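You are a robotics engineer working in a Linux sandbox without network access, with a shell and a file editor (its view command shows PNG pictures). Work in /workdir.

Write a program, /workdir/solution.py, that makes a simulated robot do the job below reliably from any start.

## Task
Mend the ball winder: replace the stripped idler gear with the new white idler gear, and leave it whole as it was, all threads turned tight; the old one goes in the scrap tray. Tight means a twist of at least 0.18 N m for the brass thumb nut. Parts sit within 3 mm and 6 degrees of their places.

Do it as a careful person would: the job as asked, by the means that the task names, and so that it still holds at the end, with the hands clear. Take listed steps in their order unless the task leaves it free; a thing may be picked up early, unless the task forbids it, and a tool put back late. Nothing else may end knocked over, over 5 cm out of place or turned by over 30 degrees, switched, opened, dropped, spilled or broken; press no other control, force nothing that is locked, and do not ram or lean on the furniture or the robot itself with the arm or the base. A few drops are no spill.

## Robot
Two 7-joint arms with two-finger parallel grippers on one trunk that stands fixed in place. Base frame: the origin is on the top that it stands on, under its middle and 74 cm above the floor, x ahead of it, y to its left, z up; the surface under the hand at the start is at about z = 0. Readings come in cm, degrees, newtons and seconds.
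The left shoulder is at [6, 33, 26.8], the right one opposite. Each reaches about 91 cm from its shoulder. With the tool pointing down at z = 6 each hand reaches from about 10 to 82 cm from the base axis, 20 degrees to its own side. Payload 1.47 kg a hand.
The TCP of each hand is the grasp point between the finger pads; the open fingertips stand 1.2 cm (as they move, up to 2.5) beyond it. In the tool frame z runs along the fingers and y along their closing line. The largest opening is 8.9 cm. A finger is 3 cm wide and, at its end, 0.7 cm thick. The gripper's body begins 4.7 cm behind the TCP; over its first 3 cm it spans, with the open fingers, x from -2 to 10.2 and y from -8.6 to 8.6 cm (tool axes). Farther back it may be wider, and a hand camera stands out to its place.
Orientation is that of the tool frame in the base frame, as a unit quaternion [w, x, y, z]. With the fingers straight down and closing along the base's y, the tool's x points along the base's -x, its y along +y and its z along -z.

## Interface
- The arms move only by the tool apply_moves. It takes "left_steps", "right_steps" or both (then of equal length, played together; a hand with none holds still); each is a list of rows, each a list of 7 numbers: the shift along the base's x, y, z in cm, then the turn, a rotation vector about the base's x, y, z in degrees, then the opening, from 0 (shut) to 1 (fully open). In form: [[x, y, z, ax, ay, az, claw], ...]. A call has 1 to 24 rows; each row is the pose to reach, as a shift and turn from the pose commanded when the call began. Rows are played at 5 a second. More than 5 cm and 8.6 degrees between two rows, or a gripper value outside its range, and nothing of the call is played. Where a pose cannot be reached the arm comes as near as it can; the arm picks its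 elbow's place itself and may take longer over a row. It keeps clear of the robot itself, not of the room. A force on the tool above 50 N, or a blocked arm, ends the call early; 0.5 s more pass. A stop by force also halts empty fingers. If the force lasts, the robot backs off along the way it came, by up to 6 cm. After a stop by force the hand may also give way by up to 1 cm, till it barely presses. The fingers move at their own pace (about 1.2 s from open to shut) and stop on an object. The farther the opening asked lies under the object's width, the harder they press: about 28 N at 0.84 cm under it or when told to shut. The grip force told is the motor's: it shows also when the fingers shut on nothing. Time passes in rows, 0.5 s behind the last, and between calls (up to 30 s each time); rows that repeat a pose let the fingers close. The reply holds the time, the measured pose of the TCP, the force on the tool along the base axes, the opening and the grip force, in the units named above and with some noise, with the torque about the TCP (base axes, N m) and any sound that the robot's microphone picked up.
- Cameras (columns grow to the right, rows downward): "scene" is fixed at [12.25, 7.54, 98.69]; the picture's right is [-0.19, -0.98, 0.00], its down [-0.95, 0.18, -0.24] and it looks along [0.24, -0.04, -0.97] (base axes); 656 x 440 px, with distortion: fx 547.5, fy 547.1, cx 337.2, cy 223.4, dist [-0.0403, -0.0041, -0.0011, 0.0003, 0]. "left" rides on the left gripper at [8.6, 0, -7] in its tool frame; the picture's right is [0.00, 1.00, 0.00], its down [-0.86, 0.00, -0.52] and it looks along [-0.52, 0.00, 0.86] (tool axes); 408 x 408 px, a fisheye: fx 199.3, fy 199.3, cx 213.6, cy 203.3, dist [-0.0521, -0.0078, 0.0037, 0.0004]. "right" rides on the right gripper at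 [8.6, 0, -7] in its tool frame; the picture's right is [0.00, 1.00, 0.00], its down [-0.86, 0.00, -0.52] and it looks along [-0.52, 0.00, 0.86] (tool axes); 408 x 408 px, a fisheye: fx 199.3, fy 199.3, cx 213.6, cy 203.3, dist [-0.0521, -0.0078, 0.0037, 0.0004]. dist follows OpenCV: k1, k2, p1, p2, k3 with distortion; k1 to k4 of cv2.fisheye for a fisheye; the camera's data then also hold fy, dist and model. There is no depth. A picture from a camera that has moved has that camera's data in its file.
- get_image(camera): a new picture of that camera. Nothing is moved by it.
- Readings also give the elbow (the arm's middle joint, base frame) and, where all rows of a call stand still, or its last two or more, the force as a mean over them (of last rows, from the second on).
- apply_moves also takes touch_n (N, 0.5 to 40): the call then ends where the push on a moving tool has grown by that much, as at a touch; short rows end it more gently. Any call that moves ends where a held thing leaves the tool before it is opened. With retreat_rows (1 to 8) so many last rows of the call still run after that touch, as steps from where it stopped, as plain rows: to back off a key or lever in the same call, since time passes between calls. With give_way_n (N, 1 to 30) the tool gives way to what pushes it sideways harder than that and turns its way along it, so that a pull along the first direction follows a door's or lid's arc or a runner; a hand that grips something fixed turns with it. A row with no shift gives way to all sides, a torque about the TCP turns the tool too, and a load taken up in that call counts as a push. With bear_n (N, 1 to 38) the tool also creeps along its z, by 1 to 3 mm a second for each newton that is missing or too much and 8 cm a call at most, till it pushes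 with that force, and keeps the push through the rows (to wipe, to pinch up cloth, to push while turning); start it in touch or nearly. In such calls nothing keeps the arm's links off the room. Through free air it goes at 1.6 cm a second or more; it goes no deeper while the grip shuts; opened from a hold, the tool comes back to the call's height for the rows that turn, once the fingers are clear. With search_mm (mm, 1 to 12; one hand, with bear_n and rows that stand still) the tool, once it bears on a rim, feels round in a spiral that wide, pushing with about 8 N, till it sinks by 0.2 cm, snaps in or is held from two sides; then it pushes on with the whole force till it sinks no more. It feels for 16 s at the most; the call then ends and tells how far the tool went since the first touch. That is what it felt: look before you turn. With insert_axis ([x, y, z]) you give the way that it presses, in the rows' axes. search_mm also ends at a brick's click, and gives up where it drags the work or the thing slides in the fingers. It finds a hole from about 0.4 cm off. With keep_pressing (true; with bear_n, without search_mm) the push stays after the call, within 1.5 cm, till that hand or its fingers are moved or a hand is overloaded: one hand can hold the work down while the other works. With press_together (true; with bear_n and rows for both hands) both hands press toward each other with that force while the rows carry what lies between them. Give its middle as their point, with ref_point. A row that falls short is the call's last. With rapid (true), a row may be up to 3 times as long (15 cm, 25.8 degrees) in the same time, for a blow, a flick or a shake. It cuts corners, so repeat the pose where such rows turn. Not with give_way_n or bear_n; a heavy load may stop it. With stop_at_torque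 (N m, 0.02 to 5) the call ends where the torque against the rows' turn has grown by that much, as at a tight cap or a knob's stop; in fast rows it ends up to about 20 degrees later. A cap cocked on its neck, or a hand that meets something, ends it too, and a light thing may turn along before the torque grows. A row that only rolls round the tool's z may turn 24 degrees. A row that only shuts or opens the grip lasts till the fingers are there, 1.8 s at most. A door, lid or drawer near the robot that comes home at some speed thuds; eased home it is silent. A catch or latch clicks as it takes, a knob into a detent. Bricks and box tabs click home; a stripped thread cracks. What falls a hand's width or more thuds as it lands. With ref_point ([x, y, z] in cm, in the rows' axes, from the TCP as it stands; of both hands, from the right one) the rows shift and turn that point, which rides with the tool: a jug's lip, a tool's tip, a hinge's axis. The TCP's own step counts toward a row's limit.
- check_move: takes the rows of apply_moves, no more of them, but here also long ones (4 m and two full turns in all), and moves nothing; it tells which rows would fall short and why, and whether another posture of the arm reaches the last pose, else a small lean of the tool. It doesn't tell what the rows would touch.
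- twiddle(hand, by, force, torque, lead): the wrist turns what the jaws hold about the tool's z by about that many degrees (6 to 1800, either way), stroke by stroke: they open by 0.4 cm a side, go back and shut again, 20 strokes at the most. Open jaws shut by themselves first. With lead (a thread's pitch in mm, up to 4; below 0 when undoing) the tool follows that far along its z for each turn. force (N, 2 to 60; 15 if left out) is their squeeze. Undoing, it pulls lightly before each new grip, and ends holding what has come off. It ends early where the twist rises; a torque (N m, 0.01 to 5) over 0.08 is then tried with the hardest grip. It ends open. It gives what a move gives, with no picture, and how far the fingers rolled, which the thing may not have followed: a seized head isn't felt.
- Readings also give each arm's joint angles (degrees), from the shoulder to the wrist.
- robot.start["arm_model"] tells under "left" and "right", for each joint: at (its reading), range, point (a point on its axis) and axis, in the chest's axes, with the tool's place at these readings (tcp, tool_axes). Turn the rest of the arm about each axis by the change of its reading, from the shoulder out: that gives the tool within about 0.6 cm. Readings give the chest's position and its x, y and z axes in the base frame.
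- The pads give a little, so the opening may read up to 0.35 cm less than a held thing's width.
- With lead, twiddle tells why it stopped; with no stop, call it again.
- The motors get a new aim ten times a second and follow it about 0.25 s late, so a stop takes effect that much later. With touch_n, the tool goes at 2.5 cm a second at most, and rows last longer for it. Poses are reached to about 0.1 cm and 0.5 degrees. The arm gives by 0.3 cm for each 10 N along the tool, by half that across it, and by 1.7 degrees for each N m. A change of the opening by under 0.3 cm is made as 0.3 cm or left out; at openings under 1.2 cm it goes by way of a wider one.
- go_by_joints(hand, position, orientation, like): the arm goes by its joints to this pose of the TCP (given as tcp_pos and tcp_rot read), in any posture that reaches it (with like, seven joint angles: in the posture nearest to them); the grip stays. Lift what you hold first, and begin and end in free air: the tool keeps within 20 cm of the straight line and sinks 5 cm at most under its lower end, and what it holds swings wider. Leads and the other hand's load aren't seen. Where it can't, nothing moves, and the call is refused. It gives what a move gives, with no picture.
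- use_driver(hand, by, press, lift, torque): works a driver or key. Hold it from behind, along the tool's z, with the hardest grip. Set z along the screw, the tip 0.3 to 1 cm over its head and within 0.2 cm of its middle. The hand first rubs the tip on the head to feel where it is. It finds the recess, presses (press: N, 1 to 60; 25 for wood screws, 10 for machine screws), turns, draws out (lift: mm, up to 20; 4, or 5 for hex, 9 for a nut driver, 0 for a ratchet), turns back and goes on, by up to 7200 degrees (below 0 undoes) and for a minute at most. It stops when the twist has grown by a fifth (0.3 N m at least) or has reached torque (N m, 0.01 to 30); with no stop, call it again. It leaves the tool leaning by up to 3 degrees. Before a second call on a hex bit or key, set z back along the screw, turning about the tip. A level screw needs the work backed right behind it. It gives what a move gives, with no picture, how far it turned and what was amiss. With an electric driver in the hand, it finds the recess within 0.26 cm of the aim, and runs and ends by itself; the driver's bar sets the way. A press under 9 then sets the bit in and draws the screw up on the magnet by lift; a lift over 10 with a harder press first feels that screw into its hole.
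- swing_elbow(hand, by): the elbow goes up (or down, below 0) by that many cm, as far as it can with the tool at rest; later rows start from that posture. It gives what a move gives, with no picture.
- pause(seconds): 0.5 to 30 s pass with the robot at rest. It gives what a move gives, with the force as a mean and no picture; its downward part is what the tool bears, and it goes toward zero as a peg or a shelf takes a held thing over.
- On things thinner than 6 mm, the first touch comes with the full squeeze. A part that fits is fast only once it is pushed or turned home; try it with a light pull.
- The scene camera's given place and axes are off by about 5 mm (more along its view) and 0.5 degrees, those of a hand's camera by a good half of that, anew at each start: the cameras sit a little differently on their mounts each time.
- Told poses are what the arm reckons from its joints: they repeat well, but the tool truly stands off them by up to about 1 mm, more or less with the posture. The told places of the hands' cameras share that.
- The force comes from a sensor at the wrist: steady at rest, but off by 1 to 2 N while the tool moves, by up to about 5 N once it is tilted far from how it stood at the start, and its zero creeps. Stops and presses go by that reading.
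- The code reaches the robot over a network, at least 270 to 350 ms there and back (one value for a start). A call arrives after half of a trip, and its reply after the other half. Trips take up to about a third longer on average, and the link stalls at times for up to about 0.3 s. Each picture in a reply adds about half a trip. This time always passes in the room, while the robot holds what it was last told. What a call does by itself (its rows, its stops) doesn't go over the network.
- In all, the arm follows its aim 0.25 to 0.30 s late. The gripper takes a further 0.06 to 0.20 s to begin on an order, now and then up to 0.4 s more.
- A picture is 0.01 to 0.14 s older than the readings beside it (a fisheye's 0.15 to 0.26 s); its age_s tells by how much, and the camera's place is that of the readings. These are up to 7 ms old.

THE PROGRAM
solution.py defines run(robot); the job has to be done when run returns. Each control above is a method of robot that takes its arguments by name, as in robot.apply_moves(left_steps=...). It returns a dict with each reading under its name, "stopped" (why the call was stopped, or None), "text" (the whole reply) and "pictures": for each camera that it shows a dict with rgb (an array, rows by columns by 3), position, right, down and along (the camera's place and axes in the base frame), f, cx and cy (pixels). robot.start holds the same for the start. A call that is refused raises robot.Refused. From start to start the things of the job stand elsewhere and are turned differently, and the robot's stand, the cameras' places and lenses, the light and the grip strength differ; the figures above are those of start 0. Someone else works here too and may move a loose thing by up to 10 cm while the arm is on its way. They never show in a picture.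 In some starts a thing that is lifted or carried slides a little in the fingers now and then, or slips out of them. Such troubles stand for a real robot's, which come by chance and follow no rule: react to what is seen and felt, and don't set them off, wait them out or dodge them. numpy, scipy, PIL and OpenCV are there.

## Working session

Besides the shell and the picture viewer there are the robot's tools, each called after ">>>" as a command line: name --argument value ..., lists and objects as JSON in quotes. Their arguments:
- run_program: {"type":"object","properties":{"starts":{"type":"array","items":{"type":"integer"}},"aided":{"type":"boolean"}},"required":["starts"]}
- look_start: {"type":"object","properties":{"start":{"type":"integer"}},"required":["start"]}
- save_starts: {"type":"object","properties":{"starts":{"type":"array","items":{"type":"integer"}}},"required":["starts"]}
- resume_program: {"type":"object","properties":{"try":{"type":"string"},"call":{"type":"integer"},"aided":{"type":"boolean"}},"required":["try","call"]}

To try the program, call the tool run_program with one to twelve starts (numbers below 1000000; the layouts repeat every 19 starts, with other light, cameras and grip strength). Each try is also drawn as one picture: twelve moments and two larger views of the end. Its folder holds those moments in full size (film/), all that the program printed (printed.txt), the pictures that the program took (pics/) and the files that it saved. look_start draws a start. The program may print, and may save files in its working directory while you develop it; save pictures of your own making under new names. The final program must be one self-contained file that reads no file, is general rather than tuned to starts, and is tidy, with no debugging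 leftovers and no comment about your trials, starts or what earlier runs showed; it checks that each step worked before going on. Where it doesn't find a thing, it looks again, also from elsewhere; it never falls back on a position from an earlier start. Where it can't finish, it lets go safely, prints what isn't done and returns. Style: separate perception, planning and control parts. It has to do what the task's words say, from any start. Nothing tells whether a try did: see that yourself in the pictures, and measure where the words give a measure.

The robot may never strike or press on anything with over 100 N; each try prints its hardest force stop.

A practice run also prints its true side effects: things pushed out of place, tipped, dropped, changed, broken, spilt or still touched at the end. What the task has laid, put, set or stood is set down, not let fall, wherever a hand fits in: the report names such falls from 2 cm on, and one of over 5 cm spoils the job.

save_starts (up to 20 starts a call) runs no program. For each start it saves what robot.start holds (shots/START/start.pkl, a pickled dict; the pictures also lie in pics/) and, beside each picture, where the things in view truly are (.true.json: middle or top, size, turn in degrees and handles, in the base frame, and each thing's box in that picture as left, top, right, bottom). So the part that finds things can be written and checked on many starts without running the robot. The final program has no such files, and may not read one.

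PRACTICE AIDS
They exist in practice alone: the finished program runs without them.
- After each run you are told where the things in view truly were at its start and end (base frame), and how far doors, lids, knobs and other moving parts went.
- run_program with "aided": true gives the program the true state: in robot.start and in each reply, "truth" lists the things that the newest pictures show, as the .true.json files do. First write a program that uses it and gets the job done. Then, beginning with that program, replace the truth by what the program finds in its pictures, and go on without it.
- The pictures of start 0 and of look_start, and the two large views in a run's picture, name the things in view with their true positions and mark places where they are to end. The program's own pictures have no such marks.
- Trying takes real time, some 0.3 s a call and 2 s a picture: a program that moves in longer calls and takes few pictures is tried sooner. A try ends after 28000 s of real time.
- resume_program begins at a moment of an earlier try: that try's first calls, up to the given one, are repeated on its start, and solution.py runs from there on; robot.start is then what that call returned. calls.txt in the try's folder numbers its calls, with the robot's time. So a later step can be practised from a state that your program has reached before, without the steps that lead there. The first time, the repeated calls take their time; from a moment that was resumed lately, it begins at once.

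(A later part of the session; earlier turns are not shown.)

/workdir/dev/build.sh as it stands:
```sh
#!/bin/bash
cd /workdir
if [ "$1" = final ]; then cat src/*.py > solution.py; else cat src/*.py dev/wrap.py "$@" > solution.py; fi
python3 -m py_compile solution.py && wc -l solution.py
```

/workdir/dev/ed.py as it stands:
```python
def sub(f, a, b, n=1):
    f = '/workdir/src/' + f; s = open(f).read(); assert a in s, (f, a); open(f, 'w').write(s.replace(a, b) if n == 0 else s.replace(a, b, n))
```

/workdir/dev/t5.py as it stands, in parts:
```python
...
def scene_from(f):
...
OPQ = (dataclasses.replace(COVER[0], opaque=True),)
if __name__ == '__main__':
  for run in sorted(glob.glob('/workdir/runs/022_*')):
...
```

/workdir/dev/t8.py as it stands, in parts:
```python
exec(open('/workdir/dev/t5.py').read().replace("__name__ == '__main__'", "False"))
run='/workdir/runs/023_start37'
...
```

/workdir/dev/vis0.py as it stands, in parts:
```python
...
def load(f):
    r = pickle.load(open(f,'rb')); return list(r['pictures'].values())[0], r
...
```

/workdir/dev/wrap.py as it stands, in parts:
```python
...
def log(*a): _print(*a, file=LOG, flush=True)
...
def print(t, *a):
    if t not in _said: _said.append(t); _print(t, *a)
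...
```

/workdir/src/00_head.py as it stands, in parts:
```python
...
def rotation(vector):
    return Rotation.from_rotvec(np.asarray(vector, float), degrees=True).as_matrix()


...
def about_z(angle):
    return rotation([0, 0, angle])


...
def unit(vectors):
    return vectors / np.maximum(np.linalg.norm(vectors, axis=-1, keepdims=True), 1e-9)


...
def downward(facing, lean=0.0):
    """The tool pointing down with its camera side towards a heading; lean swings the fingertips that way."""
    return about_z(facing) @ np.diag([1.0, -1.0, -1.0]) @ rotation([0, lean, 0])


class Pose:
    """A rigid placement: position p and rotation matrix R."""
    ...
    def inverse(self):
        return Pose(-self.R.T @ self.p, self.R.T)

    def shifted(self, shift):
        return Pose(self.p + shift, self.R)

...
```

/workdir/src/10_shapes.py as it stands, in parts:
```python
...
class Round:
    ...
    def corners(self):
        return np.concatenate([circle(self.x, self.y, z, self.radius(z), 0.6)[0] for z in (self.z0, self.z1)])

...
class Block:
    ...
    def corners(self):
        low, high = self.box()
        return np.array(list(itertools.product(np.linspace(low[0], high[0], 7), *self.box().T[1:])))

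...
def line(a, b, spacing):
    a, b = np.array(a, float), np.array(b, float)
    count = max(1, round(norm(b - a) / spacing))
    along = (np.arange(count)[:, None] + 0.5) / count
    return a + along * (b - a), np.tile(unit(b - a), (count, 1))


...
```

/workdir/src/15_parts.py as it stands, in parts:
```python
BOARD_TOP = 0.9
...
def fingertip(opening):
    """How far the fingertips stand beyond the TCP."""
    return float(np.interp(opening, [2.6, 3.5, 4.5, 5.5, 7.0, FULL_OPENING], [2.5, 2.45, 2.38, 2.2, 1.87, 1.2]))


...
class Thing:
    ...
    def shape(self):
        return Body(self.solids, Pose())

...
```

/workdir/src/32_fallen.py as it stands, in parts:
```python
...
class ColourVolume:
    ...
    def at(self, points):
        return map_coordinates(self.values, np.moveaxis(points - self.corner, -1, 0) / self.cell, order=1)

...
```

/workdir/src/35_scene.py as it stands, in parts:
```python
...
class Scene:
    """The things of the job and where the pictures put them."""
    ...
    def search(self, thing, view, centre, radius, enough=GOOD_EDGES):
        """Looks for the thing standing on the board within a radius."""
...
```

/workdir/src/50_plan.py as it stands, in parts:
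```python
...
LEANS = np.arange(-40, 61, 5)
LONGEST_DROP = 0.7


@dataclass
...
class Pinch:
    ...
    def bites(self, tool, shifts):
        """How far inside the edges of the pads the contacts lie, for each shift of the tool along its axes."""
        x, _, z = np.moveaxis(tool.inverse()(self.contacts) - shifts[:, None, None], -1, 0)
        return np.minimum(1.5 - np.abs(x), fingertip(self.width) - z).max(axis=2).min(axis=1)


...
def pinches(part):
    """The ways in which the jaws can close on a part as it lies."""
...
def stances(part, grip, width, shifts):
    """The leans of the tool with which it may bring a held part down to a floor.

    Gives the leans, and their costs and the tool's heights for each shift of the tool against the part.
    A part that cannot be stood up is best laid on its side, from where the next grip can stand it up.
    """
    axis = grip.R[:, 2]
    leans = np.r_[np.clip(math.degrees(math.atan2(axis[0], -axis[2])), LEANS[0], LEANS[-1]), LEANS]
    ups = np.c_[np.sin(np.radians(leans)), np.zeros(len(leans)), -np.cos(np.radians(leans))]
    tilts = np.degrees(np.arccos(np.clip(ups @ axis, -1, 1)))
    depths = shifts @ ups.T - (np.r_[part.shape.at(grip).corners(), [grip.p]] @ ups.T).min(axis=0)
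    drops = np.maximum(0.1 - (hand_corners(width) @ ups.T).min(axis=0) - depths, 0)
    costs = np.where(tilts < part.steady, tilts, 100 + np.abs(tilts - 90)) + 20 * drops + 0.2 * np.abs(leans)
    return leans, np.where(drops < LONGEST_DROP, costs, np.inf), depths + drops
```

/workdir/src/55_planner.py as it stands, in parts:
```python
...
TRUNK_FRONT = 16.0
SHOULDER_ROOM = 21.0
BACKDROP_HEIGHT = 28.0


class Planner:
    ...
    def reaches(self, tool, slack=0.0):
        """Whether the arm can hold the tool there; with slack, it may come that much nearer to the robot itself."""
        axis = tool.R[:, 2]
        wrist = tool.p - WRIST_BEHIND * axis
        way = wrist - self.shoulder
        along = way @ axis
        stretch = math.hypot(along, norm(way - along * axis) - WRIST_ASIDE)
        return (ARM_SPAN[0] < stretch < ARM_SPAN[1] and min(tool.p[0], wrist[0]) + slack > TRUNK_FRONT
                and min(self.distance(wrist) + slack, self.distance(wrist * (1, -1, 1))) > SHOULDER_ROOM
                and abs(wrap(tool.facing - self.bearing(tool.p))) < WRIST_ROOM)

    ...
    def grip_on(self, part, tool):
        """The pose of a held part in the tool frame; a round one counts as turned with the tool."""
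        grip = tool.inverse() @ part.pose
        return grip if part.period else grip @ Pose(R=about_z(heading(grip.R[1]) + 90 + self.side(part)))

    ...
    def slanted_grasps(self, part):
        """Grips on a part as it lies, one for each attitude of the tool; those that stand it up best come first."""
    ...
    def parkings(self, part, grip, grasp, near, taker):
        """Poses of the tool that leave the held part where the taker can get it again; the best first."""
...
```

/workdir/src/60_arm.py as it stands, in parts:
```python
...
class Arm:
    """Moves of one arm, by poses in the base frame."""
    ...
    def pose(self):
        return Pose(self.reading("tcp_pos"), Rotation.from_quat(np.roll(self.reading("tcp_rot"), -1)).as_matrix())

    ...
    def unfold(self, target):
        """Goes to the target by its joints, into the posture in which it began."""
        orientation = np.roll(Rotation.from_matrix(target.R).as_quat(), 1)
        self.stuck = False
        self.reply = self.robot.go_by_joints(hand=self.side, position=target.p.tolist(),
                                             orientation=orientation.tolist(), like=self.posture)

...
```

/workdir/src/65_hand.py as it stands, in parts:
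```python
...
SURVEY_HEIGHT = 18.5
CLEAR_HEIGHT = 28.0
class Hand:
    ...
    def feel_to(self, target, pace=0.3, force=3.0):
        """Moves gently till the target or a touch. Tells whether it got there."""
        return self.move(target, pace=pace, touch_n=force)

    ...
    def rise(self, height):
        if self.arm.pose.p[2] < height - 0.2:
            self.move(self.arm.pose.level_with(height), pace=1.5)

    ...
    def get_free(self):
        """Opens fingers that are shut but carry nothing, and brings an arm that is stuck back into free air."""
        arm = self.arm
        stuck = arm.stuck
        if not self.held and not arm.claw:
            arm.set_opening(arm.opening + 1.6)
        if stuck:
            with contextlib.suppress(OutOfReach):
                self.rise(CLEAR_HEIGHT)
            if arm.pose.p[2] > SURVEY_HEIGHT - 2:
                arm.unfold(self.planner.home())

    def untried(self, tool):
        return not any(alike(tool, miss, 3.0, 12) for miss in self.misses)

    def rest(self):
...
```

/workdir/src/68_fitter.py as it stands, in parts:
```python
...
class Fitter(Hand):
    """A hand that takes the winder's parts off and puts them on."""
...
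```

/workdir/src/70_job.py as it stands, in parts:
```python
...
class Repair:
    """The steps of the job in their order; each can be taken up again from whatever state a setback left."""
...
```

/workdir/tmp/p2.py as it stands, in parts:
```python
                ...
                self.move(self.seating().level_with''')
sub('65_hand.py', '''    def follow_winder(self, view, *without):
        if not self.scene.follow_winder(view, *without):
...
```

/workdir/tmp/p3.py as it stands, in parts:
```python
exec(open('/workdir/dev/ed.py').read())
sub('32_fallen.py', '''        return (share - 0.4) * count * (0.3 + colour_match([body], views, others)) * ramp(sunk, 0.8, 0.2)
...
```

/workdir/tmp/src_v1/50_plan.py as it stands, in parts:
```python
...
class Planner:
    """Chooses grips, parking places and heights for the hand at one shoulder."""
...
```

```bash
cd /workdir && grep -E "^(==|!!|  [>D])|out of reach|slipped" runs/023_start1/log.txt | grep -v swing_elbow | cut -c1-260 | awk '/drop nut by the cone 0/{f=1} f' | head -90
```

```text
== drop nut by the cone 0
  DROP nut by the cone [ 35.49 -40.93   7.57] 23.79469341665424
  > find_fallen right ['nut by the cone', '']
  > reach_aslant right ['nut by the cone']
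  > park right ['']
  > find_fallen right ['nut by the cone', '']
  > reach_aslant right ['nut by the cone']
  > park right ['']
  > find_fallen right ['nut by the cone', '']
  > reach_aslant right ['nut by the cone']
  > park right ['']
  > find_fallen right ['nut by the cone', '']
  > reach_aslant right ['nut by the cone']
  > park right ['']
  > find_fallen right ['nut by the cone', '']
  > reach_aslant right ['nut by the cone']
  > park right ['']
  > find_fallen right ['nut by the cone', '']
  > reach_aslant right ['nut by the cone']
  > park right ['']
  > find_fallen right ['nut by the cone', '']
  > reach_aslant right ['nut by the cone']
!! SETBACK the fingers missed the nut by the cone
== drop nut by the cone 0
  > find_fallen right ['nut by the cone', '']
  > reach_aslant right ['nut by the cone']
  > park right ['']
  > find_fallen right ['nut by the cone', '']
  > reach_aslant right ['nut by the cone']
  > park right ['']
  > find_fallen right ['nut by the cone', '']
  > reach_aslant right ['nut by the cone']
  > park right ['']
  > find_fallen right ['nut by the cone', '']
  > reach_aslant right ['nut by the cone']
  > park right ['']
  > find_fallen right ['nut by the cone', '']
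  > reach_aslant right ['nut by the cone']
  > park right ['']
  > find_fallen right ['nut by the cone', '']
  > reach_aslant right ['nut by the cone']
  > park right ['']
!! SETBACK the nut by the cone slipped out of the fingers
== drop nut by the cone 0
  > find_fallen right ['nut by the cone', '']
  > reach_aslant right ['nut by the cone']
  > park right ['']
  > find_fallen right ['nut by the cone', '']
  > reach_aslant right ['nut by the cone']
  > park right ['']
  > find_fallen right ['nut by the cone', '']
  > reach_aslant right ['nut by the cone']
  > park right ['']
  > find_fallen right ['nut by the cone', '']
  > reach_aslant right ['nut by the cone']
  > park right ['']
  > find_fallen right ['nut by the cone', '']
  > reach_aslant right ['nut by the cone']
  > park right ['']
  > find_fallen right ['nut by the cone', '']
  > reach_aslant right ['nut by the cone']
  > park right ['']
  > find_fallen right ['nut by the cone', '']
  > reach_aslant right ['nut by the cone']
  > park right ['']
  > find_fallen right ['nut by the cone', '']
  > reach_aslant right ['nut by the cone']
  > park right ['']
  > find_fallen right ['nut by the cone', '']
  > reach_aslant right ['nut by the cone']
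  > park right ['']
!! SETBACK the nut by the cone slipped out of the fingers
== drop nut by the cone 0
  > find_fallen right ['nut by the cone', '']
  > reach_aslant right ['nut by the cone']
  > park right ['']
  > find_fallen right ['nut by the cone', '']
  > reach_aslant right ['nut by the cone']
  > park right ['']
  > find_fallen right ['nut by the cone', '']
  > reach_aslant right ['nut by the cone']
  > park right ['']
  > find_fallen right ['nut by the cone', '']
  > reach_aslant right ['nut by the cone']
  > park right ['']
  > find_fallen right ['nut by the cone', '']
  > reach_aslant right ['nut by the cone']
  > park right ['']
  > find_fallen right ['nut by the cone', '']
== drop nut by the cone 1
```

```bash
cd /workdir && awk '/drop nut by the cone 0/{f=1} /drop nut by the cone 1/{f=0} f' runs/023_start1/log.txt | grep -E "locate|pose_in_hand|touch_n': [34].0|SETBACK| 2 \[0. 0. 0. 0. 0. 0. 0.\]" | sed -E 's/nut by the cone//; s/F=.*o=/o=/; s/cpu=.*//; s/\[ ?-?0\.[0-9 ]* .*\] \{/{/' | cut -c1-170 | head -75
```

```text
#362 r t=829 9 {'touch_n': 4.0} p=[ 35.64 -38.23   8.1 ] f=89.7 tl=0.1 o=4.13 j7=-82 
#367 r t=837 2 [0. 0. 0. 0. 0. 0. 0.]  p=[ 35.52 -38.26   8.1 ] f=-124.1 tl=0.5 o=2.52 j7=115 
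#372 r t=849 2 [0. 0. 0. 0. 0. 0. 0.]  p=[ 35.54 -38.18   8.28] f=-118.9 tl=0.3 o=2.42 j7=111 
#377 r t=860 2 [0. 0. 0. 0. 0. 0. 0.]  p=[ 35.5  -38.29   8.24] f=-115.3 tl=0.6 o=2.55 j7=108 
#382 r t=871 2 [0. 0. 0. 0. 0. 0. 0.]  p=[ 35.55 -38.18   8.38] f=-114.9 tl=0.3 o=2.55 j7=108 
#387 r t=882 2 [0. 0. 0. 0. 0. 0. 0.]  p=[ 35.55 -38.23   8.45] f=-115.2 tl=0.6 o=2.59 j7=108 
#392 r t=893 2 [0. 0. 0. 0. 0. 0. 0.]  p=[ 35.51 -38.34   8.49] f=-115.8 tl=0.4 o=2.55 j7=109 
#397 r t=905 2 [0. 0. 0. 0. 0. 0. 0.]  p=[ 35.56 -38.23   8.52] f=-116.5 tl=0.2 o=2.52 j7=109 
#404 r t=920 2 [0. 0. 0. 0. 0. 0. 0.]  p=[ 35.55 -38.25   8.59] f=-115.6 tl=0.2 o=2.48 j7=109 
#411 r t=934 2 [0. 0. 0. 0. 0. 0. 0.]  p=[ 35.57 -38.22   8.6 ] f=-114.2 tl=0.3 o=2.52 j7=107 
   locate  -> True [ 33.89 -43.64   2.4 ] err=[ 0.08 -0.12 -0.1 ] dyaw=0.0 tilt=178.8/180 e=0.84/327 
#439 r t=1008 20 {'touch_n': 4.0} p=[ 33.81 -43.3    4.62] f=105.3 tl=0.3 o=3.71 j7=-96 
#440 r t=1010 7 {'touch_n': 4.0} p=[ 33.84 -43.32   3.59] f=105.4 tl=0.3 o=3.71 j7=-97 
#441 r t=1012 2 [0. 0. 0. 0. 0. 0. 0.]  p=[ 33.83 -43.34   3.6 ] f=105.3 tl=0.2 o=2.55 j7=-97 
   pose_in_hand  -> moved [-0.03 -0.03  0.4 ] [0. 0. 0.] [42.66 -1.19  6.17] err=[ 0.05 -0.04  0.29] dyaw=0.0 tilt=118.6/120 e=0.77/86 
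#451 r t=1031 5 {'touch_n': 3.0} p=[42.38 -0.31  4.15] f=-66.0 tl=59.8 o=2.55 j7=148 
#452 r t=1035 20 {'touch_n': 3.0} p=[42.33 -0.27  3.49] f=-66.0 tl=59.8 o=2.55 j7=148 stopped in row 11 (right hand): the force on the tool changed by as much as was aske
   locate  -> True [43.69 -2.97  2.36] err=[ 0.08 -0.07 -0.14] dyaw=0.0 tilt=178.9/180 e=0.84/328 
#473 r t=1089 13 {'touch_n': 4.0} p=[43.96 -2.88  3.59] f=14.9 tl=0.0 o=3.64 j7=21 
#474 r t=1091 2 [0. 0. 0. 0. 0. 0. 0.]  p=[43.97 -2.86  3.62] f=14.9 tl=0.0 o=2.42 j7=21 
   pose_in_hand  -> moved [ 0.04 -0.04 -0.42] [0. 0. 0.] [39.71  0.92  5.41] err=[ 0.14  0.05 -0.41] dyaw=0.0 tilt=121.1/120 e=0.70/87 
#484 r t=1105 4 {'touch_n': 3.0} p=[38.9   0.38  4.69] f=38.6 tl=60.1 o=2.42 j7=46 
#485 r t=1109 20 {'touch_n': 3.0} p=[38.89  0.3   3.63] f=38.5 tl=60.3 o=2.42 j7=47 stopped in row 15 (right hand): the force on the tool changed by as much as was asked;
   locate  -> True [41.15  1.98  2.38] err=[ 0.03 -0.13 -0.12] dyaw=0.0 tilt=178.8/180 e=0.82/328 
#506 r t=1170 14 {'touch_n': 4.0} p=[40.81  2.09  3.56] f=165.1 tl=0.7 o=3.64 j7=-88 
#507 r t=1172 2 [0. 0. 0. 0. 0. 0. 0.]  p=[40.82  2.11  3.59] f=164.9 tl=0.6 o=2.52 j7=-89 
   pose_in_hand  -> moved [ 0.06 -0.05  0.16] [0. 0. 0.] [40.74  1.83  6.01] err=[0.03 0.02 0.02] dyaw=0.0 tilt=119.4/121 e=0.72/86 
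#517 r t=1189 6 {'touch_n': 3.0} p=[40.06  1.41  4.11] f=45.3 tl=59.7 o=2.48 j7=11 
#518 r t=1192 20 {'touch_n': 3.0} p=[40.01  1.32  3.55] f=45.3 tl=59.7 o=2.42 j7=11 stopped in row 10 (right hand): the force on the tool changed by as much as was asked;
   locate  -> True [42.07  3.19  2.41] err=[ 0.07 -0.12 -0.09] dyaw=0.0 tilt=179.3/180 e=0.84/327 
#539 r t=1253 14 {'touch_n': 4.0} p=[41.75  3.18  3.55] f=-180.0 tl=0.6 o=3.71 j7=-117 
#540 r t=1254 2 [0. 0. 0. 0. 0. 0. 0.]  p=[41.76  3.17  3.57] f=-180.0 tl=0.6 o=2.42 j7=-117 
   pose_in_hand  -> moved [ 0.02 -0.02 -0.04] [0. 0. 0.] [40.65  2.93  5.82] err=[ 0.04  0.02 -0.07] dyaw=0.0 tilt=119.6/120 e=0.51/86 
#550 r t=1271 5 {'touch_n': 3.0} p=[40.1   2.29  4.27] f=45.2 tl=60.0 o=2.42 j7=22 
#551 r t=1274 20 {'touch_n': 3.0} p=[40.06  2.35  3.51] f=45.1 tl=60.1 o=2.42 j7=23 stopped in row 13 (right hand): the force on the tool changed by as much as was asked;
   locate  -> True [42.18  4.23  2.38] err=[ 0.06 -0.08 -0.12] dyaw=0.0 tilt=178.8/180 e=0.82/328 
#572 r t=1335 14 {'touch_n': 4.0} p=[41.83  4.25  3.52] f=178.3 tl=0.8 o=3.64 j7=-113 
#573 r t=1337 2 [0. 0. 0. 0. 0. 0. 0.]  p=[41.83  4.25  3.53] f=178.3 tl=0.8 o=2.42 j7=-113 
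   pose_in_hand  -> moved [ 0.02 -0.02 -0.05] [0. 0. 0.] [40.72  3.97  5.78] err=[ 0.   -0.03 -0.12] dyaw=0.0 tilt=119.6/121 e=0.57/82 
#583 r t=1353 5 {'touch_n': 3.0} p=[40.02  3.32  4.16] f=45.9 tl=60.0 o=2.42 j7=24 
#584 r t=1356 19 {'touch_n': 3.0} p=[40.16  3.31  3.46] f=45.9 tl=60.1 o=2.42 j7=24 stopped in row 13 (right hand): the force on the tool changed by as much as was asked;
   locate  -> True [42.1   5.26  2.39] err=[ 0.07 -0.14 -0.11] dyaw=0.0 tilt=178.3/180 e=0.81/329 
#605 r t=1417 14 {'touch_n': 4.0} p=[41.75  5.3   3.59] f=-179.9 tl=0.3 o=3.67 j7=-113 
#606 r t=1419 2 [0. 0. 0. 0. 0. 0. 0.]  p=[41.75  5.31  3.6 ] f=179.7 tl=0.2 o=2.42 j7=-112 
   pose_in_hand  -> moved [ 0.02 -0.01 -0.21] [0. 0. 0.] [40.66  3.96  5.65] err=[-0.06  0.07 -0.23] dyaw=0.0 tilt=118.4/120 e=0.51/82 
#616 r t=1436 5 {'touch_n': 3.0} p=[40.09  3.26  4.47] f=47.0 tl=60.0 o=2.42 j7=18 
#617 r t=1440 20 {'touch_n': 3.0} p=[40.11  3.27  3.49] f=46.9 tl=59.7 o=2.42 j7=18 stopped in row 15 (right hand): the force on the tool changed by as much as was asked;
   locate  -> True [42.11  5.23  2.39] err=[-0.01 -0.07 -0.11] dyaw=0.0 tilt=178.8/180 e=0.83/328 
#638 r t=1500 14 {'touch_n': 4.0} p=[41.78  5.23  3.6 ] f=179.4 tl=0.3 o=3.71 j7=-107 
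#639 r t=1502 2 [0. 0. 0. 0. 0. 0. 0.]  p=[41.78  5.23  3.59] f=179.4 tl=0.3 o=0.0 j7=-107 
!! SETBACK the fingers missed the 
   locate  -> True [35.46  9.22  2.38] err=[ 0.06 -0.09 -0.12] dyaw=0.0 tilt=179.3/180 e=0.86/328 
#657 r t=1553 14 {'touch_n': 4.0} p=[35.2   9.2   3.51] f=-175.5 tl=0.7 o=3.67 j7=-96 
#658 r t=1555 2 [0. 0. 0. 0. 0. 0. 0.]  p=[35.21  9.21  3.55] f=-175.5 tl=0.6 o=2.48 j7=-96 
   pose_in_hand  -> moved [ 0.06 -0.03  0.09] [0. 0. 0.] [35.75  3.82  5.84] err=[ 0.05 -0.01 -0.06] dyaw=0.0 tilt=119.5/120 e=0.59/87 
#668 r t=1572 5 {'touch_n': 3.0} p=[35.13  3.25  4.2 ] f=55.4 tl=60.5 o=2.48 j7=-10 
#669 r t=1575 20 {'touch_n': 3.0} p=[35.19  3.23  3.49] f=55.3 tl=60.0 o=2.48 j7=-10 stopped in row 11 (right hand): the force on the tool changed by as much as was asked
   locate  -> True [36.73  5.53  2.32] err=[ 0.02 -0.07 -0.18] dyaw=0.0 tilt=179.0/180 e=0.83/327 
#690 r t=1636 14 {'touch_n': 4.0} p=[36.46  5.58  3.65] f=165.1 tl=0.3 o=3.74 j7=-127 
#691 r t=1638 2 [0. 0. 0. 0. 0. 0. 0.]  p=[36.47  5.6   3.68] f=165.1 tl=0.3 o=2.59 j7=-127 
   pose_in_hand  -> moved [ 0.06 -0.03 -0.29] [0. 0. 0.] [36.79  3.89  5.59] err=[ 0.12  0.14 -0.4 ] dyaw=0.0 tilt=119.1/120 e=0.61/98 
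#701 r t=1655 5 {'touch_n': 3.0} p=[36.02  3.04  4.58] f=51.6 tl=59.8 o=2.59 j7=-14 
#702 r t=1659 20 {'touch_n': 3.0} p=[35.98  3.14  3.58] f=51.7 tl=60.0 o=2.59 j7=-14 stopped in row 15 (right hand): the force on the tool changed by as much as was asked
   locate  -> True [38.    5.41  2.38] err=[-0.   -0.09 -0.12] dyaw=0.0 tilt=179.3/180 e=0.85/327 
#723 r t=1718 14 {'touch_n': 4.0} p=[37.7   5.42  3.53] f=-180.0 tl=0.3 o=3.71 j7=-136 
#724 r t=1719 2 [0. 0. 0. 0. 0. 0. 0.]  p=[37.7   5.43  3.57] f=-180.0 tl=0.3 o=2.59 j7=-136 
   pose_in_hand  -> moved [0.01 0.01 0.17] [0. 0. 0.] [37.67  3.93  6.02] err=[-0.09  0.17  0.14] dyaw=0.0 tilt=118.9/120 e=0.38/91 
#734 r t=1737 5 {'touch_n': 3.0} p=[37.2   3.15  4.18] f=50.1 tl=59.6 o=2.59 j7=-16 
#735 r t=1740 20 {'touch_n': 3.0} p=[37.14  3.2   3.57] f=50.1 tl=59.7 o=2.59 j7=-16 stopped in row 11 (right hand): the force on the tool changed by as much as was asked
   locate  -> True [38.97  5.51  2.38]  e=0.82/328 
#756 r t=1800 14 {'touch_n': 4.0} p=[38.69  5.55  3.6 ] f=165.7 tl=0.3 o=3.74 j7=-121 
#757 r t=1802 2 [0. 0. 0. 0. 0. 0. 0.]  p=[38.69  5.56  3.61] f=165.7 tl=0.3 o=2.42 j7=-121 
   pose_in_hand  -> moved [ 0.06 -0.04  0.19] [0. 0. 0.] [38.71  3.84  5.99] err=[ 0.06 -0.02  0.1 ] dyaw=0.0 tilt=119.7/120 e=0.72/84 
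#767 r t=1818 5 {'touch_n': 3.0} p=[38.02  3.25  4.11] f=49.3 tl=59.8 o=2.42 j7=-15 
#768 r t=1821 20 {'touch_n': 3.0} p=[38.02  3.26  3.49] f=49.3 tl=59.8 o=2.42 j7=-16 stopped in row 11 (right hand): the force on the tool changed by as much as was asked
```

```bash
cd /workdir && cat dev/t4.py; cat > dev/t9.py <<'EOF'
exec(open('/workdir/dev/t5.py').read().replace("__name__ == '__main__'", "False"))
sc,v,r=scene_from(sorted(glob.glob('/workdir/runs/023_start1/p044*.pkl'))[0])
pl=Planner(sc,np.array([6,-33,26.8]))
def show(part,tilt,spot):
    for az in (0,90,180,270):
        R=about_z(az)@rotation([0,tilt,0]); z=-part.shape.at(Pose(R=R)).corners()[:,2].min()
        keep=part.pose,part.seated; part.pose=Pose([*spot,BOARD_TOP+z],R); part.seated=False
        g=next(pl.slanted_grasps(part),None)
        if g:
            grip=pl.grip_on(part,g.tool); t=next(pl.parkings(part,grip,g,part.pose.p,pl),None)
            pin=min(pinches(part),key=lambda p:p.cost+abs(abs(p.line@g.tool.R[:,1])-1)*1e4)
            print(part.name,tilt,az,'lean %.0f tool x.z %.2f bite %.2f'%(180-g.tool.tilt,g.tool.R[2,0],pin.bites(g.tool,np.zeros((1,3)))[0]), None if not t else 'down: lean %.0f tilt %.0f at %s'%(180-t.tilt,(t@grip).tilt,(t@grip).p))
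        else: print(part.name,tilt,az,None)
        part.pose,part.seated=keep
        if tilt==180: break
show(sc.nuts[1],180,(33.9,-46)); show(sc.nuts[1],180,(44,-15)); show(sc.nuts[1],90,(44,-15)); show(sc.old_gear,180,(44,-15)); show(sc.old_gear,130,(44,-15))
EOF
python3 dev/t9.py; cat > tmp/p4.py <<'EOF'
exec(open('/workdir/dev/ed.py').read())
sub('50_plan.py', '''    costs = np.where(tilts < part.steady, tilts, 100 + np.abs(tilts - 90)) + 20 * drops + 0.2 * np.abs(leans)
''', '''    lying = 100 + np.abs(tilts - 90) + 5 * np.maximum(tilts - HEAD_OVER, 0)
    costs = np.where(tilts < part.steady, tilts, lying) + 20 * drops + 0.2 * np.abs(leans)
''')
sub('50_plan.py', '''LONGEST_DROP = 0.7
''', '''LONGEST_DROP = 0.7
HEAD_OVER = 100.0  # the tilt beyond which a part laid on its side may tip onto its head
''')
EOF
python3 tmp/p4.py; python3 dev/t9.py
```

```text
exec(open('/workdir/dev/drops.py').read())
from multiprocessing import Pool
def one(a):
    c,p,R=a; sc=scene_of(c['wide'][0]); part=next(x for x in sc.parts if x.name==rename(c['name'])); part.pose=Pose(p,R)
    for x in sc.parts:
        if x is not part and not x.seated and x is not sc.new_gear: x.pose=None
    pls=sorted((Planner(sc,np.array([6,y,26.8])) for y in (-33,33)), key=lambda pl: pl.distance(sc.base.pose.p))
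    pl=next((q for q in pls if q.covers(p)),pls[0]); t=time.time(); txt=f"{c['run'][5:]} {c['name'][:3]} {'W' if pl is pls[0] else 'H'} at {(p-sc.base.pose.p)} tilt {part.pose.tilt:.0f}:"
    for k in range(3):
        g=pl.grasp(part); n=''
        if not g:
            G=list(itertools.islice(pl.slanted_grasps(part),30)); n=len(G)
            if not G: return txt+' NO GRASP'
            g=G[0]
        grip=pl.grip_on(part,g.tool); q=next(pl.parkings(part,grip,g,part.pose.p,pls[0]),None)
        if not q: return txt+' NO PLACE'
        lean=lambda T: round(math.degrees(math.atan2(T.R[2,0],-T.R[2,2])))
        m=grip([0,0,part.waist]); new=q@grip
        if g.plain: return txt+f' plain {time.time()-t:.0f}s'
        txt+=f" [{n} f{wrap(g.tool.facing-pl.bearing(g.tool.p)):.0f} l{lean(g.tool)} r{math.degrees(math.asin(g.tool.R[2,1])):.0f} w{g.width} x{m[0]:.1f} d{fingertip(g.width)-m[2]:.1f} -> f{wrap(q.facing-pl.bearing(q.p)):.0f} l{lean(q)} t{new.tilt:.0f} z{part.shape.at(new).corners()[:,2].min()-.9:.1f} {norm((new.p-part.pose.p)[:2]):.0f}cm]"
        part.pose=new.upright().level_with(BOARD_TOP) if new.tilt<part.steady else new
    return txt+' STUCK'
print('\n'.join(t for t in sorted(Pool(2).map(one,pickle.load(open('/workdir/tmp/fallen.pkl','rb')),1),key=lambda t:t.split()[1]) if '[' in t.split(':')[1] or 'NO' in t))
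nut by the cone 180 0 lean 0 tool x.z 0.00 bite 0.60 down: lean 60 tilt 120 at [40.69 -0.1   2.77]
nut by the cone 180 0 lean 0 tool x.z 0.00 bite 0.60 down: lean 60 tilt 120 at [40.69 -0.1   2.77]
nut by the cone 90 0 lean 10 tool x.z -0.17 bite 0.80 down: lean 60 tilt 20 at [44.68 -6.11  1.47]
nut by the cone 90 90 lean 10 tool x.z -0.17 bite 0.80 down: lean 60 tilt 20 at [42.69 -2.11  1.21]
nut by the cone 90 180 lean 40 tool x.z 0.64 bite 0.64 down: lean 35 tilt 15 at [44.68 -9.11  1.44]
nut by the cone 90 270 lean 10 tool x.z -0.17 bite 0.80 down: lean 60 tilt 20 at [ 43.67 -12.11   1.47]
stripped gear 180 0 lean 20 tool x.z -0.34 bite 1.03 down: lean 60 tilt 100 at [34.7   3.91  2.84]
stripped gear 130 0 lean 0 tool x.z 0.00 bite 1.09 down: lean 40 tilt 90 at [35.7  3.9  2.7]
stripped gear 130 90 lean 50 tool x.z 0.77 bite 0.63 down: lean 40 tilt 40 at [47.7   1.89  2.54]
stripped gear 130 180 lean 50 tool x.z 0.77 bite 0.75 down: lean 40 tilt 40 at [36.69 -0.1   2.66]
stripped gear 130 270 lean 15 tool x.z 0.26 bite 0.87 down: lean 25 tilt 90 at [26.7   2.92  2.69]
nut by the cone 180 0 lean 45 tool x.z 0.71 bite 0.36 down: lean 35 tilt 100 at [31.69 -1.09  2.85]
nut by the cone 180 0 lean 45 tool x.z 0.71 bite 0.36 down: lean 35 tilt 100 at [38.69  0.9   2.85]
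nut by the cone 90 0 lean 10 tool x.z -0.17 bite 0.80 down: lean 60 tilt 20 at [44.68 -6.11  1.47]
nut by the cone 90 90 lean 10 tool x.z -0.17 bite 0.80 down: lean 60 tilt 20 at [42.69 -2.11  1.21]
nut by the cone 90 180 lean 40 tool x.z 0.64 bite 0.64 down: lean 35 tilt 15 at [44.68 -9.11  1.44]
nut by the cone 90 270 lean 10 tool x.z -0.17 bite 0.80 down: lean 60 tilt 20 at [ 43.67 -12.11   1.47]
stripped gear 180 0 lean 20 tool x.z -0.34 bite 1.03 down: lean 60 tilt 100 at [34.7   3.91  2.84]
stripped gear 130 0 lean 0 tool x.z 0.00 bite 1.09 down: lean 40 tilt 90 at [35.7  3.9  2.7]
stripped gear 130 90 lean 50 tool x.z 0.77 bite 0.63 down: lean 40 tilt 40 at [47.7   1.89  2.54]
stripped gear 130 180 lean 50 tool x.z 0.77 bite 0.75 down: lean 40 tilt 40 at [36.69 -0.1   2.66]
stripped gear 130 270 lean 15 tool x.z 0.26 bite 0.87 down: lean 25 tilt 90 at [26.7   2.92  2.69]
```

```bash
cd /workdir && cat >> dev/t9.py <<'EOF'
part=sc.nuts[1]; part.seated=False; part.pose=Pose([44,-15,BOARD_TOP+1.55],rotation([0,180,0])); seen=set()
for g in pl.slanted_grasps(part):
    lean=round(math.degrees(math.atan2(g.tool.R[2,0],-g.tool.R[2,2])))
    if lean in seen: continue
    seen.add(lean); grip=pl.grip_on(part,g.tool); m=grip([0,0,part.waist])
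    L,(c,),(h,)=stances(part,grip,g.width,np.zeros((1,3))); k=np.argmin(c); T=Pose([0,0,h[k]],downward(0,L[k]))
    pin=min(pinches(part),key=lambda p:p.cost+abs(abs(p.line@g.tool.R[:,1])-1)*1e4)
    print(lean,'w',g.width,'bite %.2f x %.2f d %.2f'%(pin.bites(g.tool,np.zeros((1,3)))[0],m[0],fingertip(g.width)-m[2]),'down',L[k],'tilt %.0f drop %.2f'%((T@grip).tilt,part.shape.at(T@grip).corners()[:,2].min()))
EOF
python3 dev/t9.py | tail -22
```

```text
stripped gear 130 0 lean 0 tool x.z 0.00 bite 1.09 down: lean 40 tilt 90 at [35.7  3.9  2.7]
stripped gear 130 90 lean 50 tool x.z 0.77 bite 0.63 down: lean 40 tilt 40 at [47.7   1.89  2.54]
stripped gear 130 180 lean 50 tool x.z 0.77 bite 0.75 down: lean 40 tilt 40 at [36.69 -0.1   2.66]
stripped gear 130 270 lean 15 tool x.z 0.26 bite 0.87 down: lean 25 tilt 90 at [26.7   2.92  2.69]
45 w 2.5 bite 0.36 x -1.20 d 0.15 down -35.0 tilt 100 drop 0.46
-40 w 2.5 bite 0.38 x 1.20 d 0.15 down 40.0 tilt 100 drop 0.60
40 w 2.5 bite 0.38 x -1.20 d 0.15 down -35.0 tilt 105 drop 0.44
-15 w 2.5 bite 0.44 x 0.60 d 0.15 down 60.0 tilt 105 drop 0.62
-25 w 2.5 bite 0.42 x 0.90 d 0.15 down 50.0 tilt 105 drop 0.67
-35 w 2.5 bite 0.40 x 1.20 d 0.15 down 40.0 tilt 105 drop 0.58
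35 w 2.5 bite 0.40 x -1.20 d 0.15 down -40.0 tilt 105 drop 0.69
-10 w 2.5 bite 0.45 x 0.30 d 0.15 down 60.0 tilt 110 drop 0.35
-20 w 2.5 bite 0.43 x 0.90 d 0.15 down 50.0 tilt 110 drop 0.65
-30 w 2.5 bite 0.41 x 1.20 d 0.15 down 40.0 tilt 110 drop 0.57
30 w 2.5 bite 0.41 x -1.20 d 0.15 down -40.0 tilt 110 drop 0.68
-5 w 2.5 bite 0.45 x -0.30 d 0.15 down 60.0 tilt 115 drop -0.00
25 w 2.5 bite 0.42 x -0.90 d 0.15 down -40.0 tilt 115 drop 0.48
0 w 2.5 bite 0.60 x -0.30 d 0.30 down 60.0 tilt 120 drop -0.00
20 w 2.5 bite 0.43 x -0.90 d 0.15 down -40.0 tilt 120 drop 0.49
5 w 2.5 bite 0.60 x -0.60 d 0.30 down 60.0 tilt 125 drop -0.00
15 w 2.5 bite 0.44 x -0.60 d 0.15 down -40.0 tilt 125 drop 0.32
10 w 2.5 bite 0.60 x -0.90 d 0.30 down 60.0 tilt 130 drop -0.00
```

```bash
cd /workdir && cat > dev/seq.py <<'EOF'
import re,glob,sys
for pre in sys.argv[1:]:
  for run in sorted(glob.glob(f'/workdir/runs/{pre}_*')):
    out=''; lean=''; asl=False
    for l in open(run+'/log.txt'):
        if 'DROP' in l or 'slipped' in l:
            if '[' in out: print(out[:230])
            out=run.split('/')[-1].replace('start','')+' '+(l.split()[1] if 'DROP' in l else 'SLIP '+l.split()[3])+': '; asl=False
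        if m:=re.match(r'   locate .* -> True .*tilt=(\S+)/(\S+)',l): out+=f'{float(m[1]):.0f} '
        if 'reach_aslant' in l: asl=True; out+='['
        if asl and (m:=re.search(r' 2 \[0. 0. 0. 0. 0. 0. 0.\].*tl=(\S+)',l)): out+=f'l{float(m[1]):.0f}'; asl=False; down=True; last=None
        if out.count('[')>out.count(']') and (m:=re.match(r'   pose_in_hand .*tilt=(\S+)/(\S+)',l)): out+=f' t{float(m[1]):.0f}/{m[2]}] '
        if 'SETBACK' in l and 'slipped' not in l: out+='!'+l.split('SETBACK')[1][:26].strip()+'! '
    if '[' in out: print(out[:230])
EOF
python3 dev/seq.py 023 021 020
```

```text
023_1 cone: 100 [l5 t90/92] 102 [l40 t2/2] 0 
023_1 crank: 35 [l0 t0/1] 0 
023_1 nut: 87 [l0 t88/90] 92 [l55 t12/10] 0 
023_1 nut: 179 [l0 t119/120] 179 [l0 t121/120] 179 [l1 t119/121] 179 [l1 t120/120] 179 [l1 t120/121] 178 [l0 t118/120] 179 [l0!the fingers missed the nu! 179 [l1 t120/120] 179 [l0 t119/120] 179 [l0 t119/120] [l0 t120/120] 179 [l1 
023_1 SLIP nut: 179 [l1 t119/120] 179 [l0 t119/120] 179 [l0 t119/120] 180 [l0 t120/120] 180 [l0 t120/120] 179 [l0 t118/120] 179 [l1 t119/120] 179 [l0 t119/120] 179 [l0 t119/120] 
023_1 SLIP nut: 179 [l0 t119/120] 179 [l1 t119/120] 179 [l0 t119/120] 179 [l0 t119/121] 179 [l5 t116/115] 0 
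023_1 nut: 31 [l5
023_1 SLIP nut: 88 [l20 t13/6] 0 
023_1 white: 91 [l15 t36/35] 0 
023_10 cone: 100 [l20 t90/92] 102 [l60 t2/2] 0 !the hand cannot reach its! 
023_10 nut: 89 [l10 t19/20] 0 
023_10 nut: 0 [l0 t0/0] 0 
023_10 cover: 20 [l40 t1/1] 0 
023_10 stripped: 2 [l0 t0/2] 0 
023_10 white: 29 [l18 t3/5] 0 
023_2 cone: 103 [l40 t3/2] 0 
023_2 crank: 153 [l30 t93/94] 91 [l30 t2/1] 0 
023_2 nut: 45 [l14 t1/2] 0 
023_2 nut: 47 [l15 t0/1] 0 
023_2 nut: 47 [!the fingers do not get ro! 46 [!the fingers do not get ro! 47 [l45 t0/0] 0 
023_2 cover: 19 [l19 t24/24] 0 
023_2 white: 124 [l30 t41/43] 90 [l10 t20/20] 0 
023_35 cone: 117 [l0 t92/92] 102 [l40 t2/2] 9 [l1 t0/9] 0 
023_35 crank: 40 [l0 t0/2] 0 
023_35 nut: 0 [l0 t0/0] 0 
023_35 nut: 92 [l15 t92/90] 91 [l15 t15/15] 0 
023_35 cover: 0 [l0!the fingers cannot get at! 0  t0/0] 
023_35 stripped: 40 [l35 t0/2] 0 
023_35 white: 89 [l20 t34/35] 0 
023_5 cone: 94 [l21 t89/89] 102 [l40 t2/2] 0 
023_5 crank: 68 [l20 t7/8] 0 
023_5 nut: 0 [l0 t0/0] 0 
023_5 nut: 0 [l0 t0/1] 0 
023_5 cover: 3 [l1 t0/1] 0 
023_5 stripped: 127 [l45 t42/42] 90 [l60 t26/20] 0 
021_1 cone: 100 [l10
021_1 SLIP cone: 102 [l5 t92/92] 102 [l60 t2/2] !the cone did not meet its! !the hand was stopped on i! 
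021_1 SLIP cone: 94 [!the fingers do not get ro! 93 [l35!the hand cannot reach its!  t1/1] !the hand cannot reach its! !the hand cannot reach its! 
021_10 cone: 102 [l19 t88/88] 102 [l0 t92/92] 102 [l30 t2/37] 100 [l35
021_10 SLIP cone: 102 [l30 t2/2] 0 !the hand cannot reach its! 
021_10 nut: 30 [l10 t0/1] 0 
021_10 nut: 80 [l0 t89/80] 91 [l5 t16/15] 0 
021_10 cover: 21 [l21 t0/1] 0 
021_10 stripped: 18 [l10 t8/7] 0 
021_10 white: 31 [l18 t4/6] !there is no room for the! 0 
021_2 cone: 102 [l60 t2/2] 0 !the hand cannot reach its! 
021_5 cone: !the cone is nowhere to be! !the cone is nowhere to be! !the cone is nowhere to be! 102 [l30!the hand cannot reach its! !the hand cannot reach its!  t92/92] !the hand cannot reach its! 0 
021_5 crank: 73 [l20 t13/12] 0 
021_5 nut: 179 [l1!the hand cannot reach its! !the hand cannot reach its!  t120/120] 0 
021_5 cover: 3 [l1 t22/22] 0 
021_5 stripped: 179 [!the hand cannot reach its! [l15 t95/95] 91 [!the hand cannot reach its! [!the hand cannot reach its! [l25!the hand cannot reach its! !the hand cannot reach its!  t1/1] !the hand was stopped on i!  t0/1] !the 
020_1 cone: 102 [l5 t92/92] 102 [l0 t92/92] 102 [l60 t2/2] 0 
020_1 crank: 35 [l5 t0/1] 0 
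020_1 nut: 91 [l10 t91/90] 92 [l5 t16/15] !the hand cannot reach its! !the hand cannot reach its! !the hand cannot reach its! !the hand cannot reach its! !the hand cannot reach its! !the hand cannot reach its! !the hand cannot rea
020_10 cone: 117 [l10 t97/90] 102 [l0 t92/92] 102 [l60 t2/2] 0 !the hand cannot reach its! 
020_10 nut: 47 [l14 t0/0] 0 
020_10 nut: 92 [!the fingers cannot get at! 91 [!the fingers cannot get at! 92 [!the fingers cannot get at! 92 [!the fingers cannot get at! 93 [!the fingers cannot get at! 91 [!the fingers cannot get at! 92 [!the fingers cannot ge
020_10 nut: 0 !the fingers do not get ro! 0 [l0 t0/0] 0 
020_10 cover: 21 [l21 t3/2] 0 
020_10 stripped: 51 [l16 t0/0] 0 
020_10 white: 0 [!the fingers cannot get at! 0 [!the fingers cannot get at! 0 [!the fingers cannot get at! 0 [!the fingers cannot get at! 0 [!the fingers cannot get at! 0 [!the fingers cannot get at! 0 [!the fingers cannot get at!
020_2 cone: 102 [!the hand cannot reach its! [!the hand cannot reach its! [!the hand cannot reach its! [!the hand cannot reach its! [!the hand cannot reach its! [!the hand cannot reach its! [!the hand cannot reach its! [!the hand 
020_5 cone: 102 [l35!the hand cannot reach its! !the hand cannot reach its! !the hand cannot reach its! !the hand cannot reach its! !the hand cannot reach its! !the hand cannot reach its! !the hand cannot reach its! !the hand cann
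```

```bash
cd /workdir && cat > tmp/p5.py <<'EOF'
exec(open('/workdir/dev/ed.py').read())
sub('50_plan.py', 'HEAD_OVER = 100.0', 'HEAD_OVER = 105.0')
sub('55_planner.py', '''SHOULDER_ROOM = 21.0
''', '''SHOULDER_ROOM = 21.0
OTHER_SHOULDER_ROOM = 25.0
''')
sub('55_planner.py', '''                and min(self.distance(wrist) + slack, self.distance(wrist * (1, -1, 1))) > SHOULDER_ROOM
''', '''                and self.distance(wrist) + slack > SHOULDER_ROOM
                and self.distance(wrist * (1, -1, 1)) > OTHER_SHOULDER_ROOM
''')
sub('65_hand.py', '''        if stuck:
            with contextlib.suppress(OutOfReach):
                self.rise(CLEAR_HEIGHT)
            if arm.pose.p[2] > SURVEY_HEIGHT - 2:
                arm.unfold(self.planner.home())
''', '''        if stuck:
            home = self.planner.home()
            for distance in (0, 4, 4):
                with contextlib.suppress(OutOfReach):
                    self.feel_to(arm.pose.shifted(distance * unit(home.p - arm.pose.p)), pace=0.5)
                    self.rise(CLEAR_HEIGHT)
                if arm.pose.p[2] > SURVEY_HEIGHT - 2:
                    return arm.unfold(home)
''')
EOF
python3 tmp/p5.py
cat > dev/mkresume.py <<'EOF'
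# writes tmp/e_resume.py: restores the program's belief from a saved picture, then runs the given code
import pickle,sys,numpy as np
r=pickle.load(open(sys.argv[1],'rb')); side=list(r['pictures'])[0]
B={k:(p.tolist(),R.tolist(),s) for k,(p,R,s) in r['belief'].items()}
open('/workdir/tmp/e_resume.py','w').write(f'''
def resume_init(self, robot):
    self.robot, self.scene = robot, Scene(); sc = self.scene
    self.hands = [Fitter(Arm(robot, side), sc) for side in ("right", "left")]
    B = {B!r}
    for t in (sc.board, sc.base, sc.tray, *sc.parts):
        p, R, s = B[t.name]; t.pose = Pose(p, R); t.lost = t.name in {r['lost']!r}
        if s is not None: t.seated = s
    if sc.crank.seated: sc.crank.seat = sc.base.pose.inverse() @ sc.crank.pose
    self.main = h = next(h for h in self.hands if h.arm.side == {side!r}); h.mount, h.oriented = Pose(*{[m.tolist() for m in r['mount']]!r}), True
    for h in self.hands: h.arm.posture = {{'left': [35.9, -26.7, -16.4, 126.4, -7.4, 79.3, 0], 'right': [48.0, -18.4, -10.9, 116.5, -3.5, 81.6, 0]}}[h.arm.side]
Repair.__init__ = resume_init
def resume_run(self):
    sc = self.scene; hand = self.main
    {sys.argv[2]}
Repair.run = resume_run
''')
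EOF
sed -n 425,440p runs/023_start1/calls.txt | cut -c1-120; grep -n "#43[0-9] " runs/023_start1/log.txt | cut -c1-80; sed -n 50,58p runs/023_start37/calls.txt | cut -c1-120
```

```text
425 965.3 s apply_moves
426 965.6 s get_image
427 969.7 s apply_moves
428 970.1 s get_image
429 973.5 s apply_moves
430 973.9 s get_image
431 978.0 s apply_moves
432 978.4 s get_image
433 982.7 s apply_moves
434 983.0 s get_image
435 996.9 s apply_moves
436 997.6 s check_move
437 1001.7 s apply_moves
438 1002.9 s apply_moves
439 1007.8 s apply_moves
440 1010.0 s apply_moves
563:#430 picture
564:#431 r t=978 15 [   0.      0.02   -0.03   -0.05   -0.27 -119.81    1.  ]  p
565:#432 picture
566:#433 r t=983 16 [  -0.05   -0.03    0.     -0.09   -0.18 -120.08    1.  ]  p
567:#434 picture
576:#435 r t=997 16 [  0.22   0.3    1.06  -0.14   0.03 120.59   1.  ]  p=[ 33.9
577:#436 check_move every row is in reach
578:#437 r t=1002 16 [ -0.11   0.33  -3.26  -0.21   0.56 125.85   0.42]  p=[ 33.
579:#438 r t=1003 1 [ 0.02  0.   -1.23  0.04  0.02  0.05  0.42]  p=[ 33.79 -43.3
580:#439 r t=1008 20 [ 0.02  0.   -2.96  0.05 -0.1   0.16  0.42] {'touch_n': 4.0
50 128.2 s get_image
51 130.7 s apply_moves
52 131.0 s get_image
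53 132.3 s apply_moves
54 132.7 s get_image
55 142.5 s apply_moves
56 143.6 s apply_moves
57 144.7 s apply_moves
58 145.8 s apply_moves
```

```bash
cd /workdir && python3 dev/mkresume.py runs/023_start1/p0434.pkl 'nut = sc.nuts[1]; nut.lost = True; global stances; plain = stances
    def flip(part, grip, width, shifts):
        return plain(dataclasses.replace(part, steady=60), grip @ Pose([0, 0, 1.55], rotation([180, 0, 0])), width, shifts)
    for k in range(4):
        self.attempt("stand", self.take_off, nut)
        if k == 3: break
        stances = flip; grasp = hand.planner.grasp; hand.planner.grasp = lambda p: None if p is nut else grasp(p)
        for j in range(4):
            if nut.pose.tilt < 170: self.attempt("flip", lambda: self.grab(nut).park())
        stances = plain; hand.planner.grasp = grasp; log("  DROP nut flipped")' && sed -i '1i import dataclasses' tmp/e_resume.py && dev/build.sh tmp/e_resume.py
```

```text
2314 solution.py
```

>>> resume_program --try "023_start1" --call 434 --aided true

```text
start 1: the program ran to its end; ended at 3408 s after 993 calls; force stops 0; side effects: none; picture: runs/024_start1/film.png
truly, at the start (base frame, cm): drive gear middle [35.5, -23.8, 4.2], turned -90.0 degrees; cone pinion middle [35.5, -32.2, 4.2], turned -90.0 degrees; white idler gear middle [39.5, -48.2, 2.0], turned 156.0 degrees; gear cover middle [35.5, -28.0, 4.6], turned -90.0 degrees; brass thumb nut middle [35.5, -17.8, 6.2], turned -90.0 degrees; brass thumb nut middle [35.5, -38.2, 6.2], turned -90.0 degrees; winder crank middle [34.1, -23.8, 8.1], turned -90.0 degrees; winding cone middle [35.5, -32.2, 10.1], turned -90.0 degrees; stripped idler gear middle [35.5, -29.0, 3.7], turned -90.0 degrees; scrap tray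 top [44.5, -58.0, 1.3], turned -90.0 degrees; scrap tray middle [44.5, -58.0, 1.9], turned -90.0 degrees; ball winder base middle [35.5, -28.0, 4.0], turned -90.0 degrees; brown project board middle [38.5, -28.0, 0.5], turned -90.0 degrees; winder leaflet middle [67.5, -28.0, 13.3], turned -90.0 degrees
truly, at the end (base frame, cm): drive gear middle [35.6, -23.8, 4.2], turned -90.0 degrees; cone pinion middle [35.6, -32.2, 4.2], turned -90.0 degrees; white idler gear middle [39.5, -48.2, 2.0], turned 156.0 degrees; gear cover middle [35.6, -28.0, 4.6], turned -90.0 degrees; brass thumb nut middle [37.5, -6.0, 1.7], turned 68.0 degrees; brass thumb nut middle [31.2, 2.8, 1.7], turned 34.0 degrees; winder crank middle [28.5, -10.9, 3.3], turned -56.0 degrees; winding cone middle [31.5, -54.0, 5.3], turned -67.0 degrees; stripped idler gear middle [35.6, -29.0, 3.7], turned -90.0 degrees; scrap tray top [44.5, -58.0, 1.3], turned -90.0 degrees; canvas basket middle [36.0, 33.4, 3.5], turned -90.0 degrees; ball winder base middle [35.6, -28.0, 4.0], turned -90.0 degrees; yellow jumper middle [36.2, 33.6, 2.8], its own corners (two of the hem, then the upper outer ends) [[45.9, 32.3, 1.0], [27.7, 24.6, 0.8], [31.6, 32.0, 0.8], [35.7, 39.0, 0.9]], the middle of its top edge [37.7, 26.8, 0.6], 20% lying open; brown project board middle [38.5, -28.0, 0.5], turned -90.0 degrees
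While flip: the fingers missed the nut by the cone
While flip: the hand was stopped on its way
While stand: the nut by the cone slipped out of the fingers
time 3407.0 calls 993
```

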